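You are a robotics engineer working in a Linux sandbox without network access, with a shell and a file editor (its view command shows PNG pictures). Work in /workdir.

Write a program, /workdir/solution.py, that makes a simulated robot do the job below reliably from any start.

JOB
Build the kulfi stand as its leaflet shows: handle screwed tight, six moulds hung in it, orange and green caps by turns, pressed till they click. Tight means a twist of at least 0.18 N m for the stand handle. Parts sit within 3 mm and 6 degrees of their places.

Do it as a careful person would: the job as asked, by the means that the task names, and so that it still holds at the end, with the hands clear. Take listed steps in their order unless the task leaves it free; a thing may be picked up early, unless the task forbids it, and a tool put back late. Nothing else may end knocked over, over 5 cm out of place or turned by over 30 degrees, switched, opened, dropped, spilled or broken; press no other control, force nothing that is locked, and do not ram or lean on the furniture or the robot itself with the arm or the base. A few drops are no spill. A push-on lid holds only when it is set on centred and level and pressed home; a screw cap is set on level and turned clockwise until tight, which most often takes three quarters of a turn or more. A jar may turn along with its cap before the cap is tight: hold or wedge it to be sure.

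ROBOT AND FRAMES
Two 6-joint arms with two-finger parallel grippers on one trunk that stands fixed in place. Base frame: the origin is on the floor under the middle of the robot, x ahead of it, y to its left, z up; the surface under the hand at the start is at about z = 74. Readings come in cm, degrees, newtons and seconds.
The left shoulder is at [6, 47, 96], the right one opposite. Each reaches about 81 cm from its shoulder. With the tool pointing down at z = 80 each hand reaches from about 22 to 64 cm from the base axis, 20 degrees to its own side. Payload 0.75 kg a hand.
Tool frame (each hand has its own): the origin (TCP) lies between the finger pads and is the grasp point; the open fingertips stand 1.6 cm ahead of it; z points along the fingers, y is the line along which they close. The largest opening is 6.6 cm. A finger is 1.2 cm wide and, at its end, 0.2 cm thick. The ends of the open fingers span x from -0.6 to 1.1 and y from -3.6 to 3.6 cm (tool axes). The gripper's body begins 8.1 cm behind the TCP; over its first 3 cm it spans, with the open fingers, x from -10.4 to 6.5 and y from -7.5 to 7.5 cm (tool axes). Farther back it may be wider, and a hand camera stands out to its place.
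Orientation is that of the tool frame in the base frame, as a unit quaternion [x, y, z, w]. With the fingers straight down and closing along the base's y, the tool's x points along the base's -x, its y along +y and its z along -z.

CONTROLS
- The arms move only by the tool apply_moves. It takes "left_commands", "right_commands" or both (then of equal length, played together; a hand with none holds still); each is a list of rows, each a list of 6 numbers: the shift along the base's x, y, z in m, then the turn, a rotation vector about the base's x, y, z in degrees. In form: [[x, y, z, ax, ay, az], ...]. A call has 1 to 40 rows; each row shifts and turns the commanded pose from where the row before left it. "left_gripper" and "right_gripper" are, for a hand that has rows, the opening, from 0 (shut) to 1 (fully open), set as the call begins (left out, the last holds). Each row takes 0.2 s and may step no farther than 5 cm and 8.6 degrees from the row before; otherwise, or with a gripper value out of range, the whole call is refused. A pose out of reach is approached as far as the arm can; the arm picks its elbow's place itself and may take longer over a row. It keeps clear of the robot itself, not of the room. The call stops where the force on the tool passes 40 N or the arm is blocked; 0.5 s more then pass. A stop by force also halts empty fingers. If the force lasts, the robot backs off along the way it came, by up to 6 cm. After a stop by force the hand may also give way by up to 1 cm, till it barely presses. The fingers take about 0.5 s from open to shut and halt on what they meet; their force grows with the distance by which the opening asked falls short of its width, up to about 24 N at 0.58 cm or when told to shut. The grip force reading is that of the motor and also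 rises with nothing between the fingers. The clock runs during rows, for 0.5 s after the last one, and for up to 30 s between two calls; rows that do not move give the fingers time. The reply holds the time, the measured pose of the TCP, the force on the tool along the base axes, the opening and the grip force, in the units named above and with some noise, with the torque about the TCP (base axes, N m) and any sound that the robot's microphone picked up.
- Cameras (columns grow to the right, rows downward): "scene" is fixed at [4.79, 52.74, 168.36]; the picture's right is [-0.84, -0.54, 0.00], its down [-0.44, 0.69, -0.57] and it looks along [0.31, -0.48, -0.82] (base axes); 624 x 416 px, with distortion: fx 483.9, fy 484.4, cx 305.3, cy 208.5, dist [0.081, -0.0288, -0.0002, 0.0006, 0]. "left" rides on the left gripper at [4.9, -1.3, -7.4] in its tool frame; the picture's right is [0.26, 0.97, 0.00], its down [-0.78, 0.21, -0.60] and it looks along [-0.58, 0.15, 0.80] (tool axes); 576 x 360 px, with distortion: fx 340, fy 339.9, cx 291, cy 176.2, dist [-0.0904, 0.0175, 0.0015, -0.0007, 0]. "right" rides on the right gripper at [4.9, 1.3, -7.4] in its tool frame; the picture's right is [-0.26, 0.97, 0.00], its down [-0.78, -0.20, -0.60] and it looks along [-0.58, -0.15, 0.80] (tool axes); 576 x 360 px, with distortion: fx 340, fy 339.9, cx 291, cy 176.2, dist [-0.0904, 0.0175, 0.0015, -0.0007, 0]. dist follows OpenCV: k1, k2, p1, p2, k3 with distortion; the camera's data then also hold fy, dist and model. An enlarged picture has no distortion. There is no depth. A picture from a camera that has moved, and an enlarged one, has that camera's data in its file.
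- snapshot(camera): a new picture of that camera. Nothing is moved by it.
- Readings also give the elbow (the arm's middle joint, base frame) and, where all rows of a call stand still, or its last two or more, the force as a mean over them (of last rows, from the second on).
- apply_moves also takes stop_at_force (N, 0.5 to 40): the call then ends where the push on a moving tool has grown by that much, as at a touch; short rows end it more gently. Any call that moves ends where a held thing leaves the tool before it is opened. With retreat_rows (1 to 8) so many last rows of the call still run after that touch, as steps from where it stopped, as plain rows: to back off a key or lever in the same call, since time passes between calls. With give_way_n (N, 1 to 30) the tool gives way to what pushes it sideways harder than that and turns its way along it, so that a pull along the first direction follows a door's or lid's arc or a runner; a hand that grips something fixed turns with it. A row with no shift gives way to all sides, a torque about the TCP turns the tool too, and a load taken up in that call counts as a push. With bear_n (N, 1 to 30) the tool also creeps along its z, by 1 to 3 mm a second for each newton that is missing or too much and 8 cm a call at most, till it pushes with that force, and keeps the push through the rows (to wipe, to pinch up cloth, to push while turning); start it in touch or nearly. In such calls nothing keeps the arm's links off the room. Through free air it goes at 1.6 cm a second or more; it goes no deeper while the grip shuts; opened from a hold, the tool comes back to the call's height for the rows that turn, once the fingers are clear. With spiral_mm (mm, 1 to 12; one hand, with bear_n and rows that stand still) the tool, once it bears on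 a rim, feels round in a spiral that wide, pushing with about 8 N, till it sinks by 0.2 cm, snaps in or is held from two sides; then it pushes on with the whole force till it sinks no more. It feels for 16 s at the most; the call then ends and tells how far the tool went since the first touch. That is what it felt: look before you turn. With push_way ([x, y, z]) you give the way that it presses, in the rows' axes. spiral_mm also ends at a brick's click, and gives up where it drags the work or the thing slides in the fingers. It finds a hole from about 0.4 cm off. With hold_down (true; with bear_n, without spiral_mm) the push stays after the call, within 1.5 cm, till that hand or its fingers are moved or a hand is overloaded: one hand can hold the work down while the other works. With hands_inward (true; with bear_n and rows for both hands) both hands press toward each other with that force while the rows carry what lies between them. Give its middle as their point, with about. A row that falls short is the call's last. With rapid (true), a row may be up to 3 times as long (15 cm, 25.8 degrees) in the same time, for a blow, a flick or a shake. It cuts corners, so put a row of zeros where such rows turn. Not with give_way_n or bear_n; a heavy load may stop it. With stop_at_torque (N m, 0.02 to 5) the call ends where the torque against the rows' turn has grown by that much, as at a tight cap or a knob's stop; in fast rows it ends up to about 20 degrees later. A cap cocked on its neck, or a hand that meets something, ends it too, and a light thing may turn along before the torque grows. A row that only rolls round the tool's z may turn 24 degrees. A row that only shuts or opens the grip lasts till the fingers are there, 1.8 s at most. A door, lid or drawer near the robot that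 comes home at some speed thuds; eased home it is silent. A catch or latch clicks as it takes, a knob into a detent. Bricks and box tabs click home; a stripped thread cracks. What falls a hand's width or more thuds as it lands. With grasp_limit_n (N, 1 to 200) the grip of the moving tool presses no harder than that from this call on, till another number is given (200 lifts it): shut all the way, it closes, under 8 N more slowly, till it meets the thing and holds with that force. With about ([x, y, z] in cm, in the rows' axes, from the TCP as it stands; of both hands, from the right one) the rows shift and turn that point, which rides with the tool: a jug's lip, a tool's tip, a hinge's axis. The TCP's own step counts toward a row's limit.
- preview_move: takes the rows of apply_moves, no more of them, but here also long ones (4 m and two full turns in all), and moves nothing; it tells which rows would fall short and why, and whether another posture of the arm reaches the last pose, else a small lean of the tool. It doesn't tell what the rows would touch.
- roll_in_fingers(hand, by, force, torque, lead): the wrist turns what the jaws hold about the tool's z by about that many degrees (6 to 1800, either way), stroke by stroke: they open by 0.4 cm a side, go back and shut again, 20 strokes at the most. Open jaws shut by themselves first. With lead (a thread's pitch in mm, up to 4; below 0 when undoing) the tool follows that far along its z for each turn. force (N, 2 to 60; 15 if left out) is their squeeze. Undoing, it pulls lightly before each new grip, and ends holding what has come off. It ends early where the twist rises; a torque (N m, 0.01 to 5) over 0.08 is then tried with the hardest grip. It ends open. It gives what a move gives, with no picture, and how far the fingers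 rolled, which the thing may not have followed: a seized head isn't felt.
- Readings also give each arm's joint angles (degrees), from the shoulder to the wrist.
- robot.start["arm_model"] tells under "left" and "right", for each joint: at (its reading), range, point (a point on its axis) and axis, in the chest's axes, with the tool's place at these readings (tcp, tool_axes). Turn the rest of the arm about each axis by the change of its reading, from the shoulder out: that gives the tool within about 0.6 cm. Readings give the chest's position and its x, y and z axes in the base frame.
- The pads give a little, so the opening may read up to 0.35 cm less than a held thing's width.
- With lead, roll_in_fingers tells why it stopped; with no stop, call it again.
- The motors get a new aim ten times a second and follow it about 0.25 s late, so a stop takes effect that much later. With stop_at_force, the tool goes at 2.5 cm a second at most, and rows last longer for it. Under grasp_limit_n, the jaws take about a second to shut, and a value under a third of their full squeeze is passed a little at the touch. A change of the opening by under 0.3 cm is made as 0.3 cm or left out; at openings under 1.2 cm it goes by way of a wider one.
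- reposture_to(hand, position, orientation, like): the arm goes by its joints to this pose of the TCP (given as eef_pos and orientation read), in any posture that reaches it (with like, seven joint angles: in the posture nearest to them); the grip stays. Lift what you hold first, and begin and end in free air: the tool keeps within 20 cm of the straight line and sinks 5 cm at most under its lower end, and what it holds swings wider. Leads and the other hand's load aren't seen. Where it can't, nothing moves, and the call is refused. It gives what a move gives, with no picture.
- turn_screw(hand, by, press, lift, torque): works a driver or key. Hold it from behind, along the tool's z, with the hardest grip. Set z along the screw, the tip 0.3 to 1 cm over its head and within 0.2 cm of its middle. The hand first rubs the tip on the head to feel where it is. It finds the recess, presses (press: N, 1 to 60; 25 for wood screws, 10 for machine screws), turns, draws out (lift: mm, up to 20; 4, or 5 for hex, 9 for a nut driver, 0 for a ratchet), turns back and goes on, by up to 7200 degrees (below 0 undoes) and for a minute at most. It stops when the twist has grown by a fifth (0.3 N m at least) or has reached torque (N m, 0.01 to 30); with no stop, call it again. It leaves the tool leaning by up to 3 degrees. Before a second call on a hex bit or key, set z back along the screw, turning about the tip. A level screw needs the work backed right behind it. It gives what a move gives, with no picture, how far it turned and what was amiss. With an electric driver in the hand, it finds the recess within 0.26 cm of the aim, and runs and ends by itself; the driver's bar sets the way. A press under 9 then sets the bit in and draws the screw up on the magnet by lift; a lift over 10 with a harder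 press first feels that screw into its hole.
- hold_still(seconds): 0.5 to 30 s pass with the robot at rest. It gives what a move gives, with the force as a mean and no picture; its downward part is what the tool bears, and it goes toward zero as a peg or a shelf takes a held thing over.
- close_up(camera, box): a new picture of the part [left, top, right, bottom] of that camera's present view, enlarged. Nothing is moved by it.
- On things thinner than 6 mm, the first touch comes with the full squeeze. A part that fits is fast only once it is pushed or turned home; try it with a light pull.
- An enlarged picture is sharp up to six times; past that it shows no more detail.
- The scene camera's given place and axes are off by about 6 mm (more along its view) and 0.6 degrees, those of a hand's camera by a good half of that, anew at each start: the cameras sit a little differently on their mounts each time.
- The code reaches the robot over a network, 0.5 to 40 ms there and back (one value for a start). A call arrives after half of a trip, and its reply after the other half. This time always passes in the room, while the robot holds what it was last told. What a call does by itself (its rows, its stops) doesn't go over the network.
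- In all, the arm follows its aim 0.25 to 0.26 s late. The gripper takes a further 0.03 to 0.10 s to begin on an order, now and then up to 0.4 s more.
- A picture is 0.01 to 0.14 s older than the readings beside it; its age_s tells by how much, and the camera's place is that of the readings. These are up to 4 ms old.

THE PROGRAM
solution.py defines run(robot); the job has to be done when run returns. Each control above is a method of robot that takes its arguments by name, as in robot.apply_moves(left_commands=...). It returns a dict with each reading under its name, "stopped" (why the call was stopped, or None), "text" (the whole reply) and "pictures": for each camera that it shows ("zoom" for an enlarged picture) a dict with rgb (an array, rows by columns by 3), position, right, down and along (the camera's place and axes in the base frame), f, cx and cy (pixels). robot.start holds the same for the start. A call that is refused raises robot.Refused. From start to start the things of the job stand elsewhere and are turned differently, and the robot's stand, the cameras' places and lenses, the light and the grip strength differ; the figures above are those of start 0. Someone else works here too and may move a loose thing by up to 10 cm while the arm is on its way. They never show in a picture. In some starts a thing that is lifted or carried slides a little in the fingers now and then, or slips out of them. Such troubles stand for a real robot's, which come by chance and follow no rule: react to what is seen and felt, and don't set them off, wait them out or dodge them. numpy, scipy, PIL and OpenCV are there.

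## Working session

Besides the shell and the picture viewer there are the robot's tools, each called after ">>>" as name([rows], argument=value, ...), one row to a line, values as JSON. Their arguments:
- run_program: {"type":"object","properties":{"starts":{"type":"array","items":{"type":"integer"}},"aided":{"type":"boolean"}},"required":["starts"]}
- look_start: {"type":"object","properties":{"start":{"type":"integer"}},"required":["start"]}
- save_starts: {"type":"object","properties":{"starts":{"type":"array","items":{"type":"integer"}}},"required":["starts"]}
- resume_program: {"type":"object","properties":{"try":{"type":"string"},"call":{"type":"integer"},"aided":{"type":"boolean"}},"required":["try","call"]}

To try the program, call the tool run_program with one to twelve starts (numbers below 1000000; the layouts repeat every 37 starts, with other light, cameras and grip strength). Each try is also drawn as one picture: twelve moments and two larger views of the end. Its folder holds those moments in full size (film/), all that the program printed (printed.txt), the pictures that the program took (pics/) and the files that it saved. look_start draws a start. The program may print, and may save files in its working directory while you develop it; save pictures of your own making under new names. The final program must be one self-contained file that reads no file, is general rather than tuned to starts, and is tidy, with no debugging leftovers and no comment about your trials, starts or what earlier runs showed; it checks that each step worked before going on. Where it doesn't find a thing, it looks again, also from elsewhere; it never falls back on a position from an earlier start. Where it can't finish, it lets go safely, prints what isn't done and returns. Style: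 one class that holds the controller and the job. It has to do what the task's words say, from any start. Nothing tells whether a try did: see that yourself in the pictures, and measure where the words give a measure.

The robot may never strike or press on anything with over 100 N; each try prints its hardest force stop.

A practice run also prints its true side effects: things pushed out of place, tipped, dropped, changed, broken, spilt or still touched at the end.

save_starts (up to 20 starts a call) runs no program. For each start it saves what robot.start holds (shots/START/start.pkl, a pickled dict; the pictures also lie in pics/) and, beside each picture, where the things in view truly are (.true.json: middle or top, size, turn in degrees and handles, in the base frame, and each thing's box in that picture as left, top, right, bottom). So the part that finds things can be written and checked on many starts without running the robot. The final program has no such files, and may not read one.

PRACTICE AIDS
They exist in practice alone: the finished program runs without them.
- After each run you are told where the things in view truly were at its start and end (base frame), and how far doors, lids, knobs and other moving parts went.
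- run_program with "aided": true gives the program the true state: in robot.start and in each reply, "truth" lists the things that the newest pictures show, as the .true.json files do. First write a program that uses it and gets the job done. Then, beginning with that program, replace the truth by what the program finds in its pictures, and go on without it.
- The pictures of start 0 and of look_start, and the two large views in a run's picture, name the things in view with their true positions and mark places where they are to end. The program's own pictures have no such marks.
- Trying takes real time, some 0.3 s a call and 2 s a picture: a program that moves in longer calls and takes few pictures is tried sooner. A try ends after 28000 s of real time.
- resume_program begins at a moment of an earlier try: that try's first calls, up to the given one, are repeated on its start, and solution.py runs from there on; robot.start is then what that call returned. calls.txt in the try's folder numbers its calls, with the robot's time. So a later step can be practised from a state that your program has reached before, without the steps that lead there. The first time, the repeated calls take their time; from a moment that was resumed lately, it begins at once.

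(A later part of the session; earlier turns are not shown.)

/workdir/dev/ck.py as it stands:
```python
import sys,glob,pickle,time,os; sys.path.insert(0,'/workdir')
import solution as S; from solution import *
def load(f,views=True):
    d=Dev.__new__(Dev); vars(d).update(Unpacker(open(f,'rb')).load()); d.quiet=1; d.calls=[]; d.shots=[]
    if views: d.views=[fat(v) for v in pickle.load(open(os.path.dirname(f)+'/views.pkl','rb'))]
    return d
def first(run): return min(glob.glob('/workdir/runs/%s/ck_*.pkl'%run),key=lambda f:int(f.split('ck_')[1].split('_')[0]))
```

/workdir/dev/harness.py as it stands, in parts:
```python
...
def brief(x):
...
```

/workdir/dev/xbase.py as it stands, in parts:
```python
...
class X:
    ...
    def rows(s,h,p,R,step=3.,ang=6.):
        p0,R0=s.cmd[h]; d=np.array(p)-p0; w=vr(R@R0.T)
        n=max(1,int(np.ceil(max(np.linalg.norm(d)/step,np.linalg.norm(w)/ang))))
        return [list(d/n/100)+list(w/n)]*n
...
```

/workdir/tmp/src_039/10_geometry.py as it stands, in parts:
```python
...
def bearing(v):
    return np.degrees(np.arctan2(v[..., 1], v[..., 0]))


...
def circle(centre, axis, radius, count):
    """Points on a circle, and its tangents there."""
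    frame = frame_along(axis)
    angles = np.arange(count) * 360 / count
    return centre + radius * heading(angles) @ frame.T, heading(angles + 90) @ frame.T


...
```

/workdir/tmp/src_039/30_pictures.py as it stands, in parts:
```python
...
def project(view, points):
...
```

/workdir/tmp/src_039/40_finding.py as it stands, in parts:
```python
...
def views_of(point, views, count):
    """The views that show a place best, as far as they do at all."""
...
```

>>> run_program(starts=[14,19,28,30,31,32,33,35], aided=true)

```text
start 14: the program ran to its end; ended at 1606 s after 1263 calls; force stops 0; side effects: none; picture: runs/039_start14/film.png
truly, at the start (base frame, cm): kulfi stand foot middle [49.3, 7.8, 79.1], turned 138.0 degrees; black sleeve middle [68.9, 37.2, 76.9], turned -92.0 degrees; holed disc middle [57.7, -21.7, 75.8], turned -89.0 degrees; kulfi mould middle [40.9, 35.1, 76.5], turned -115.0 degrees; kulfi mould middle [54.6, 39.0, 79.5], turned 89.0 degrees; kulfi mould middle [62.6, 38.9, 79.5], turned 89.0 degrees; kulfi mould middle [40.7, 21.7, 76.2], turned -7.0 degrees; kulfi mould middle [49.7, 24.3, 79.1], turned 127.0 degrees; kulfi mould middle [64.1, 24.4, 79.1], turned -150.0 degrees; stand handle middle [35.3, 27.0, 76.1], turned 158.0 degrees; orange cap middle [33.5, -8.0, 75.4], turned -50.0 degrees; green cap middle [35.3, -26.3, 75.6], turned -20.0 degrees; orange cap middle [32.0, -18.3, 75.3], turned -87.0 degrees; green cap middle [45.1, -7.6, 75.6], turned -78.0 degrees; orange cap middle [44.2, -18.9, 75.6], turned 91.0 degrees; green cap middle [44.3, -26.7, 75.6], turned 91.0 degrees
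truly, at the end (base frame, cm): kulfi stand foot middle [44.8, 8.5, 79.1], turned -62.0 degrees; holed disc middle [44.8, 8.5, 82.0], turned 53.0 degrees; kulfi mould middle [38.7, 9.2, 80.1], turned 53.0 degrees; kulfi mould middle [41.2, 3.6, 80.1], turned 10.0 degrees; kulfi mould middle [42.4, 14.2, 80.1], turned -152.0 degrees; kulfi mould middle [48.6, 13.4, 80.1], turned -116.0 degrees; kulfi mould middle [50.9, 7.7, 80.1], turned 133.0 degrees; kulfi mould middle [47.3, 2.8, 80.1], turned -95.0 degrees; stand handle middle [44.8, 8.5, 87.2], turned -24.0 degrees; orange cap middle [42.5, 14.2, 84.0], turned -77.0 degrees; green cap middle [38.7, 9.2, 84.0], turned -133.0 degrees; orange cap middle [50.9, 7.7, 84.0], turned -169.0 degrees; green cap middle [48.6, 13.4, 84.0], turned -44.0 degrees; orange cap middle [41.2, 3.6, 84.0], turned -44.0 degrees; green cap middle [47.3, 2.8, 84.0], turned -153.0 degrees; tiffin lid middle [43.0, 54.8, 75.4], turned 90.0 degrees

start 19: the program ran to its end; ended at 1677 s after 1297 calls; force stops 0; side effects: none; picture: runs/039_start19/film.png
truly, at the start (base frame, cm): kulfi stand foot middle [60.9, -10.5, 79.1], turned -3.0 degrees; black sleeve middle [41.8, 6.7, 75.0], turned 115.0 degrees; holed disc middle [68.0, -35.0, 75.8], turned -90.0 degrees; kulfi mould middle [58.0, 24.4, 79.5], turned 90.0 degrees; kulfi mould middle [64.7, 34.8, 76.1], turned -1.0 degrees; kulfi mould middle [74.0, 24.4, 79.5], turned 90.0 degrees; kulfi mould middle [61.7, 4.4, 76.0], turned 175.0 degrees; kulfi mould middle [66.0, 16.4, 79.5], turned 90.0 degrees; kulfi mould middle [74.0, 16.4, 79.5], turned 90.0 degrees; stand handle middle [48.6, 9.2, 75.7], turned -87.0 degrees; orange cap middle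 [47.4, -21.2, 75.3], turned -81.0 degrees; green cap middle [43.5, -46.6, 75.3], turned 94.0 degrees; orange cap middle [47.3, -35.0, 75.6], turned 90.0 degrees; green cap middle [54.5, -27.2, 75.6], turned 90.0 degrees; orange cap middle [54.5, -35.0, 75.6], turned 90.0 degrees; green cap middle [54.8, -45.6, 75.6], turned -17.0 degrees
truly, at the end (base frame, cm): kulfi stand foot middle [48.7, -14.1, 79.1], turned 4.0 degrees; black sleeve middle [48.7, -14.2, 78.1], turned -46.0 degrees; holed disc middle [48.8, -14.1, 82.0], turned -61.0 degrees; kulfi mould middle [51.7, -19.6, 80.1], turned -32.0 degrees; kulfi mould middle [45.9, -8.8, 80.1], turned 174.0 degrees; kulfi mould middle [45.6, -19.4, 80.1], turned 136.0 degrees; kulfi mould middle [52.0, -8.9, 80.1], turned -101.0 degrees; kulfi mould middle [42.5, -14.1, 80.1], turned 114.0 degrees; kulfi mould middle [55.0, -14.3, 80.1], turned -152.0 degrees; stand handle middle [48.7, -14.1, 87.2], turned -106.0 degrees; orange cap middle [45.6, -19.4, 84.0], turned 104.0 degrees; green cap middle [52.0, -8.9, 84.0], turned -80.0 degrees; orange cap middle [55.0, -14.3, 84.0], turned -94.0 degrees; green cap middle [51.7, -19.6, 84.0], turned -130.0 degrees; orange cap middle [45.9, -8.8, 84.0], turned -160.0 degrees; green cap middle [42.5, -14.1, 84.0], turned 36.0 degrees

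start 28: the program ran to its end; ended at 1252 s after 1139 calls; force stops 0; side effects: none; picture: runs/039_start28/film.png
truly, at the start (base frame, cm): kulfi stand foot middle [38.7, 5.2, 79.1], turned -39.0 degrees; black sleeve middle [39.4, 24.9, 77.7], turned -173.0 degrees; holed disc middle [56.3, -17.8, 75.8], turned 3.0 degrees; kulfi mould middle [44.7, 34.7, 79.5], turned 88.0 degrees; kulfi mould middle [55.3, 40.6, 79.1], turned -146.0 degrees; kulfi mould middle [62.9, 41.0, 79.1], turned -20.0 degrees; kulfi mould middle [44.4, 26.7, 79.5], turned 88.0 degrees; kulfi mould middle [52.4, 26.4, 79.5], turned 88.0 degrees; kulfi mould middle [60.4, 26.1, 79.5], turned 88.0 degrees; stand handle middle [32.4, 30.9, 75.9], turned -163.0 degrees; orange cap middle [28.6, -12.1, 75.3], turned 89.0 degrees; green cap middle [32.3, -32.8, 75.6], turned 90.0 degrees; orange cap middle [32.3, -25.0, 75.6], turned 90.0 degrees; green cap middle [40.5, -14.7, 75.6], turned 85.0 degrees; orange cap middle [39.5, -25.0, 75.6], turned 90.0 degrees; green cap middle [41.4, -35.3, 75.6], turned -112.0 degrees
truly, at the end (base frame, cm): kulfi stand foot middle [34.0, 1.7, 79.1], turned -56.0 degrees; holed disc middle [34.1, 1.7, 82.0], turned 16.0 degrees; kulfi mould middle [32.7, -4.3, 80.1], turned 42.0 degrees; kulfi mould middle [35.5, 7.7, 80.1], turned -85.0 degrees; kulfi mould middle [38.6, -2.5, 80.1], turned 55.0 degrees; kulfi mould middle [28.1, -0.1, 80.1], turned -48.0 degrees; kulfi mould middle [40.0, 3.4, 80.1], turned 166.0 degrees; kulfi mould middle [29.6, 6.1, 80.1], turned 54.0 degrees; stand handle middle [34.0, 1.7, 87.2], turned 23.0 degrees; orange cap middle [35.5, 7.7, 84.0], turned -129.0 degrees; green cap middle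 [40.0, 3.4, 84.0], turned -28.0 degrees; orange cap middle [28.1, -0.1, 84.0], turned -100.0 degrees; green cap middle [32.7, -4.3, 84.0], turned -30.0 degrees; orange cap middle [38.6, -2.5, 84.0], turned 14.0 degrees; green cap middle [29.6, 6.1, 84.0], turned 10.0 degrees; red tiffin tin middle [32.9, 60.2, 76.3], turned -90.0 degrees

start 30: the program ran to its end; ended at 1466 s after 1235 calls; force stops 0; side effects: none; picture: runs/039_start30/film.png
truly, at the start (base frame, cm): kulfi stand foot middle [42.7, -11.3, 79.1], turned -14.0 degrees; black sleeve middle [35.1, 20.8, 77.7], turned -171.0 degrees; holed disc middle [53.7, -32.7, 75.8], turned 78.0 degrees; kulfi mould middle [40.7, 23.9, 79.1], turned 75.0 degrees; kulfi mould middle [48.1, 26.3, 79.1], turned -170.0 degrees; kulfi mould middle [57.4, 26.8, 79.1], turned -123.0 degrees; kulfi mould middle [40.4, 9.6, 79.5], turned 93.0 degrees; kulfi mould middle [48.4, 10.0, 79.5], turned 93.0 degrees; kulfi mould middle [62.4, 13.8, 78.3], turned -120.0 degrees; stand handle middle [34.5, 4.9, 76.1], turned 76.0 degrees; orange cap middle [28.5, -28.3, 75.3], turned -2.0 degrees; green cap middle [29.3, -51.9, 75.4], turned 78.0 degrees; orange cap middle [32.3, -40.0, 75.6], turned 90.0 degrees; green cap middle [39.5, -32.2, 75.6], turned 90.0 degrees; orange cap middle [39.5, -40.0, 75.6], turned 90.0 degrees; green cap middle [39.5, -47.8, 75.6], turned 90.0 degrees
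truly, at the end (base frame, cm): kulfi stand foot middle [33.2, -10.3, 79.1], turned -24.0 degrees; holed disc middle [33.2, -10.4, 82.0], turned 115.0 degrees; kulfi mould middle [27.1, -9.7, 80.1], turned 57.0 degrees; kulfi mould middle [36.8, -5.2, 80.1], turned 9.0 degrees; kulfi mould middle [39.4, -11.0, 80.1], turned -20.0 degrees; kulfi mould middle [29.6, -15.4, 80.1], turned 112.0 degrees; kulfi mould middle [35.8, -15.9, 80.1], turned -163.0 degrees; kulfi mould middle [30.6, -4.8, 80.1], turned -145.0 degrees; stand handle middle [33.2, -10.3, 87.2], turned 145.0 degrees; orange cap middle [39.4, -11.0, 84.0], turned 23.0 degrees; green cap middle [35.8, -15.9, 84.0], turned -17.0 degrees; orange cap middle [29.6, -15.4, 84.0], turned 26.0 degrees; green cap middle [27.1, -9.7, 84.0], turned 60.0 degrees; orange cap middle [30.6, -4.8, 84.0], turned -177.0 degrees; green cap middle [36.8, -5.2, 84.0], turned 145.0 degrees; red tiffin tin middle [32.9, 45.2, 76.3], turned -90.0 degrees

start 31: the program ran to its end; ended at 1280 s after 1089 calls; force stops 0; side effects: none; picture: runs/039_start31/film.png
truly, at the start (base frame, cm): kulfi stand foot middle [54.2, 3.3, 79.1], turned -96.0 degrees; black sleeve middle [37.2, 36.1, 77.7], turned -162.0 degrees; holed disc middle [55.1, -18.5, 75.8], turned 5.0 degrees; kulfi mould middle [41.9, 31.0, 79.5], turned 94.0 degrees; kulfi mould middle [49.8, 31.6, 79.5], turned 94.0 degrees; kulfi mould middle [54.8, 44.8, 75.8], turned 7.0 degrees; kulfi mould middle [32.5, 23.4, 76.6], turned -69.0 degrees; kulfi mould middle [50.4, 23.6, 79.5], turned 94.0 degrees; kulfi mould middle [58.4, 24.2, 79.5], turned 94.0 degrees; stand handle middle [28.8, 18.5, 75.7], turned -130.0 degrees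; orange cap middle [29.8, -16.0, 75.6], turned -39.0 degrees; green cap middle [33.2, -35.0, 75.6], turned 139.0 degrees; orange cap middle [30.6, -25.1, 75.6], turned -73.0 degrees; green cap middle [38.1, -11.8, 75.5], turned 90.0 degrees; orange cap middle [40.6, -24.5, 75.6], turned 95.0 degrees; green cap middle [47.3, -34.6, 75.6], turned 151.0 degrees
truly, at the end (base frame, cm): kulfi stand foot middle [33.9, 1.1, 79.1], turned -61.0 degrees; holed disc middle [33.9, 1.1, 82.0], turned 25.0 degrees; kulfi mould middle [33.2, -5.0, 80.1], turned -78.0 degrees; kulfi mould middle [28.3, -1.4, 80.1], turned -32.0 degrees; kulfi mould middle [39.5, 3.6, 80.1], turned 136.0 degrees; kulfi mould middle [28.8, 4.7, 80.1], turned 0.0 degrees; kulfi mould middle [39.0, -2.5, 80.1], turned -92.0 degrees; kulfi mould middle [34.4, 7.2, 80.1], turned 116.0 degrees; stand handle middle [33.9, 1.1, 87.2], turned -165.0 degrees; orange cap middle [34.4, 7.2, 84.0], turned 32.0 degrees; green cap middle [39.5, 3.6, 84.0], turned -13.0 degrees; orange cap middle [28.3, -1.4, 84.0], turned -85.0 degrees; green cap middle [33.2, -5.0, 84.0], turned 54.0 degrees; orange cap middle [39.0, -2.5, 84.0], turned 40.0 degrees; green cap middle [28.8, 4.7, 84.0], turned 113.0 degrees; tiffin lid middle [38.0, 49.8, 75.4], turned 90.0 degrees

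start 32: the program ran to its end; ended at 2778 s after 1596 calls; force stops 0; side effects: lunch napkin was pushed out of place; picture: runs/039_start32/film.png
truly, at the start (base frame, cm): kulfi stand foot middle [48.7, 7.1, 79.1], turned -57.0 degrees; black sleeve middle [39.7, 44.8, 77.7], turned -161.0 degrees; holed disc middle [62.9, -19.5, 75.8], turned -88.0 degrees; kulfi mould middle [46.9, 41.9, 76.5], turned 92.0 degrees; kulfi mould middle [59.2, 46.5, 79.1], turned 3.0 degrees; kulfi mould middle [69.8, 54.2, 75.8], turned 150.0 degrees; kulfi mould middle [52.0, 32.0, 79.5], turned 90.0 degrees; kulfi mould middle [60.0, 32.0, 79.5], turned 90.0 degrees; kulfi mould middle [76.7, 40.8, 75.8], turned 48.0 degrees; stand handle middle [37.7, 33.0, 75.8], turned 103.0 degrees; orange cap middle [37.2, -7.8, 75.2], turned 2.0 degrees; green cap middle [40.4, -28.8, 75.6], turned 77.0 degrees; orange cap middle [42.2, -20.2, 75.6], turned 92.0 degrees; green cap middle [49.1, -12.2, 75.6], turned 92.0 degrees; orange cap middle [49.4, -20.0, 75.6], turned 92.0 degrees; green cap middle [49.5, -31.7, 75.6], turned -94.0 degrees
truly, at the end (base frame, cm): kulfi stand foot middle [43.8, 12.0, 79.1], turned -56.0 degrees; holed disc middle [43.8, 12.1, 82.0], turned -29.0 degrees; kulfi mould middle [38.4, 15.1, 80.1], turned -148.0 degrees; kulfi mould middle [49.2, 15.2, 80.2], turned 22.0 degrees; kulfi mould middle [43.9, 5.8, 80.1], turned 61.0 degrees; kulfi mould middle [38.5, 9.0, 80.1], turned -45.0 degrees; kulfi mould middle [49.4, 9.5, 83.3], turned -95.0 degrees; kulfi mould middle [76.7, 40.8, 75.8], turned 46.0 degrees; stand handle middle [43.8, 12.0, 87.2], turned 42.0 degrees; orange cap middle [37.2, -7.8, 75.2], turned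 2.0 degrees; green cap middle [40.4, -28.8, 75.6], turned 77.0 degrees; orange cap middle [42.2, -20.2, 75.6], turned 92.0 degrees; green cap middle [49.1, -12.2, 75.6], turned 92.0 degrees; orange cap middle [49.4, -20.0, 75.6], turned 92.0 degrees; green cap middle [49.5, -31.7, 75.6], turned -94.0 degrees; mould board middle [55.5, 36.0, 77.4], turned -90.0 degrees

start 33: the program ran to its end; ended at 1487 s after 1218 calls; force stops 0; side effects: none; picture: runs/039_start33/film.png
truly, at the start (base frame, cm): kulfi stand foot middle [47.4, 3.9, 79.1], turned 45.0 degrees; black sleeve middle [50.6, 40.0, 77.7], turned 168.0 degrees; holed disc middle [59.6, -26.4, 75.8], turned 106.0 degrees; kulfi mould middle [47.0, 35.0, 79.5], turned 90.0 degrees; kulfi mould middle [55.0, 35.0, 79.5], turned 90.0 degrees; kulfi mould middle [63.0, 35.0, 79.5], turned 90.0 degrees; kulfi mould middle [47.0, 27.0, 79.5], turned 90.0 degrees; kulfi mould middle [53.4, 14.3, 75.7], turned -175.0 degrees; kulfi mould middle [63.4, 17.2, 78.3], turned 138.0 degrees; stand handle middle [41.3, 30.4, 76.1], turned -108.0 degrees; orange cap middle [38.2, -13.3, 75.6], turned 154.0 degrees; green cap middle [35.7, -33.8, 75.6], turned -83.0 degrees; orange cap middle [32.6, -22.5, 75.4], turned -43.0 degrees; green cap middle [45.3, -15.8, 75.6], turned 85.0 degrees; orange cap middle [44.6, -23.5, 75.6], turned 85.0 degrees; green cap middle [44.0, -31.3, 75.6], turned 85.0 degrees
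truly, at the end (base frame, cm): kulfi stand foot middle [40.7, 8.4, 79.1], turned 40.0 degrees; holed disc middle [40.7, 8.4, 82.0], turned 180.0 degrees; kulfi mould middle [37.5, 3.1, 80.1], turned 24.0 degrees; kulfi mould middle [43.8, 3.0, 80.1], turned -110.0 degrees; kulfi mould middle [46.8, 8.3, 80.1], turned 6.0 degrees; kulfi mould middle [34.5, 8.5, 80.1], turned 111.0 degrees; kulfi mould middle [43.9, 13.8, 80.1], turned -154.0 degrees; kulfi mould middle [37.6, 13.7, 80.1], turned 65.0 degrees; stand handle middle [40.7, 8.4, 87.2], turned -146.0 degrees; orange cap middle [46.8, 8.3, 84.0], turned 150.0 degrees; green cap middle [43.8, 3.0, 84.0], turned -160.0 degrees; orange cap middle [37.6, 13.7, 84.0], turned -179.0 degrees; green cap middle [43.9, 13.8, 84.0], turned 160.0 degrees; orange cap middle [37.5, 3.1, 84.0], turned -35.0 degrees; green cap middle [34.5, 8.5, 84.0], turned -84.0 degrees; red tiffin tin middle [37.9, 60.2, 76.3], turned -90.0 degrees

start 35: the program ran to its end; ended at 1072 s after 943 calls; force stops 0; side effects: none; picture: runs/039_start35/film.png
truly, at the start (base frame, cm): kulfi stand foot middle [55.2, -14.1, 79.1], turned -9.0 degrees; black sleeve middle [38.6, 27.2, 77.7], turned 6.0 degrees; holed disc middle [62.2, -43.7, 75.8], turned 0.0 degrees; kulfi mould middle [51.5, 24.8, 79.1], turned -3.0 degrees; kulfi mould middle [55.9, 18.5, 79.5], turned 87.0 degrees; kulfi mould middle [63.9, 18.0, 79.5], turned 87.0 degrees; kulfi mould middle [41.6, 10.2, 79.1], turned -98.0 degrees; kulfi mould middle [53.5, 1.1, 76.2], turned -5.0 degrees; kulfi mould middle [65.2, 3.0, 79.1], turned -153.0 degrees; stand handle middle [31.6, 16.7, 75.3], turned 179.0 degrees; orange cap middle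 [39.2, -30.4, 75.6], turned 8.0 degrees; green cap middle [32.7, -51.9, 75.3], turned -20.0 degrees; orange cap middle [33.2, -42.0, 75.5], turned 26.0 degrees; green cap middle [51.5, -30.2, 75.6], turned -126.0 degrees; orange cap middle [44.5, -40.0, 75.6], turned 90.0 degrees; green cap middle [41.8, -51.4, 75.6], turned 171.0 degrees
truly, at the end (base frame, cm): kulfi stand foot middle [38.1, -7.2, 79.1], turned -23.0 degrees; holed disc middle [38.1, -7.2, 82.0], turned 54.0 degrees; kulfi mould middle [31.9, -6.6, 80.1], turned 3.0 degrees; kulfi mould middle [44.3, -7.7, 80.1], turned 86.0 degrees; kulfi mould middle [35.6, -1.6, 80.1], turned 40.0 degrees; kulfi mould middle [40.7, -12.8, 80.1], turned -28.0 degrees; kulfi mould middle [34.4, -12.2, 80.1], turned -145.0 degrees; kulfi mould middle [41.7, -2.2, 80.1], turned 157.0 degrees; stand handle middle [38.1, -7.2, 87.2], turned 29.0 degrees; orange cap middle [44.3, -7.8, 84.0], turned -58.0 degrees; green cap middle [31.9, -6.6, 84.0], turned 155.0 degrees; orange cap middle [34.4, -12.2, 84.0], turned -51.0 degrees; green cap middle [40.7, -12.8, 84.0], turned 155.0 degrees; orange cap middle [35.6, -1.6, 84.0], turned -165.0 degrees; green cap middle [41.7, -2.2, 84.0], turned 101.0 degrees; red tiffin tin middle [37.9, 45.2, 76.3], turned -90.0 degrees
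```

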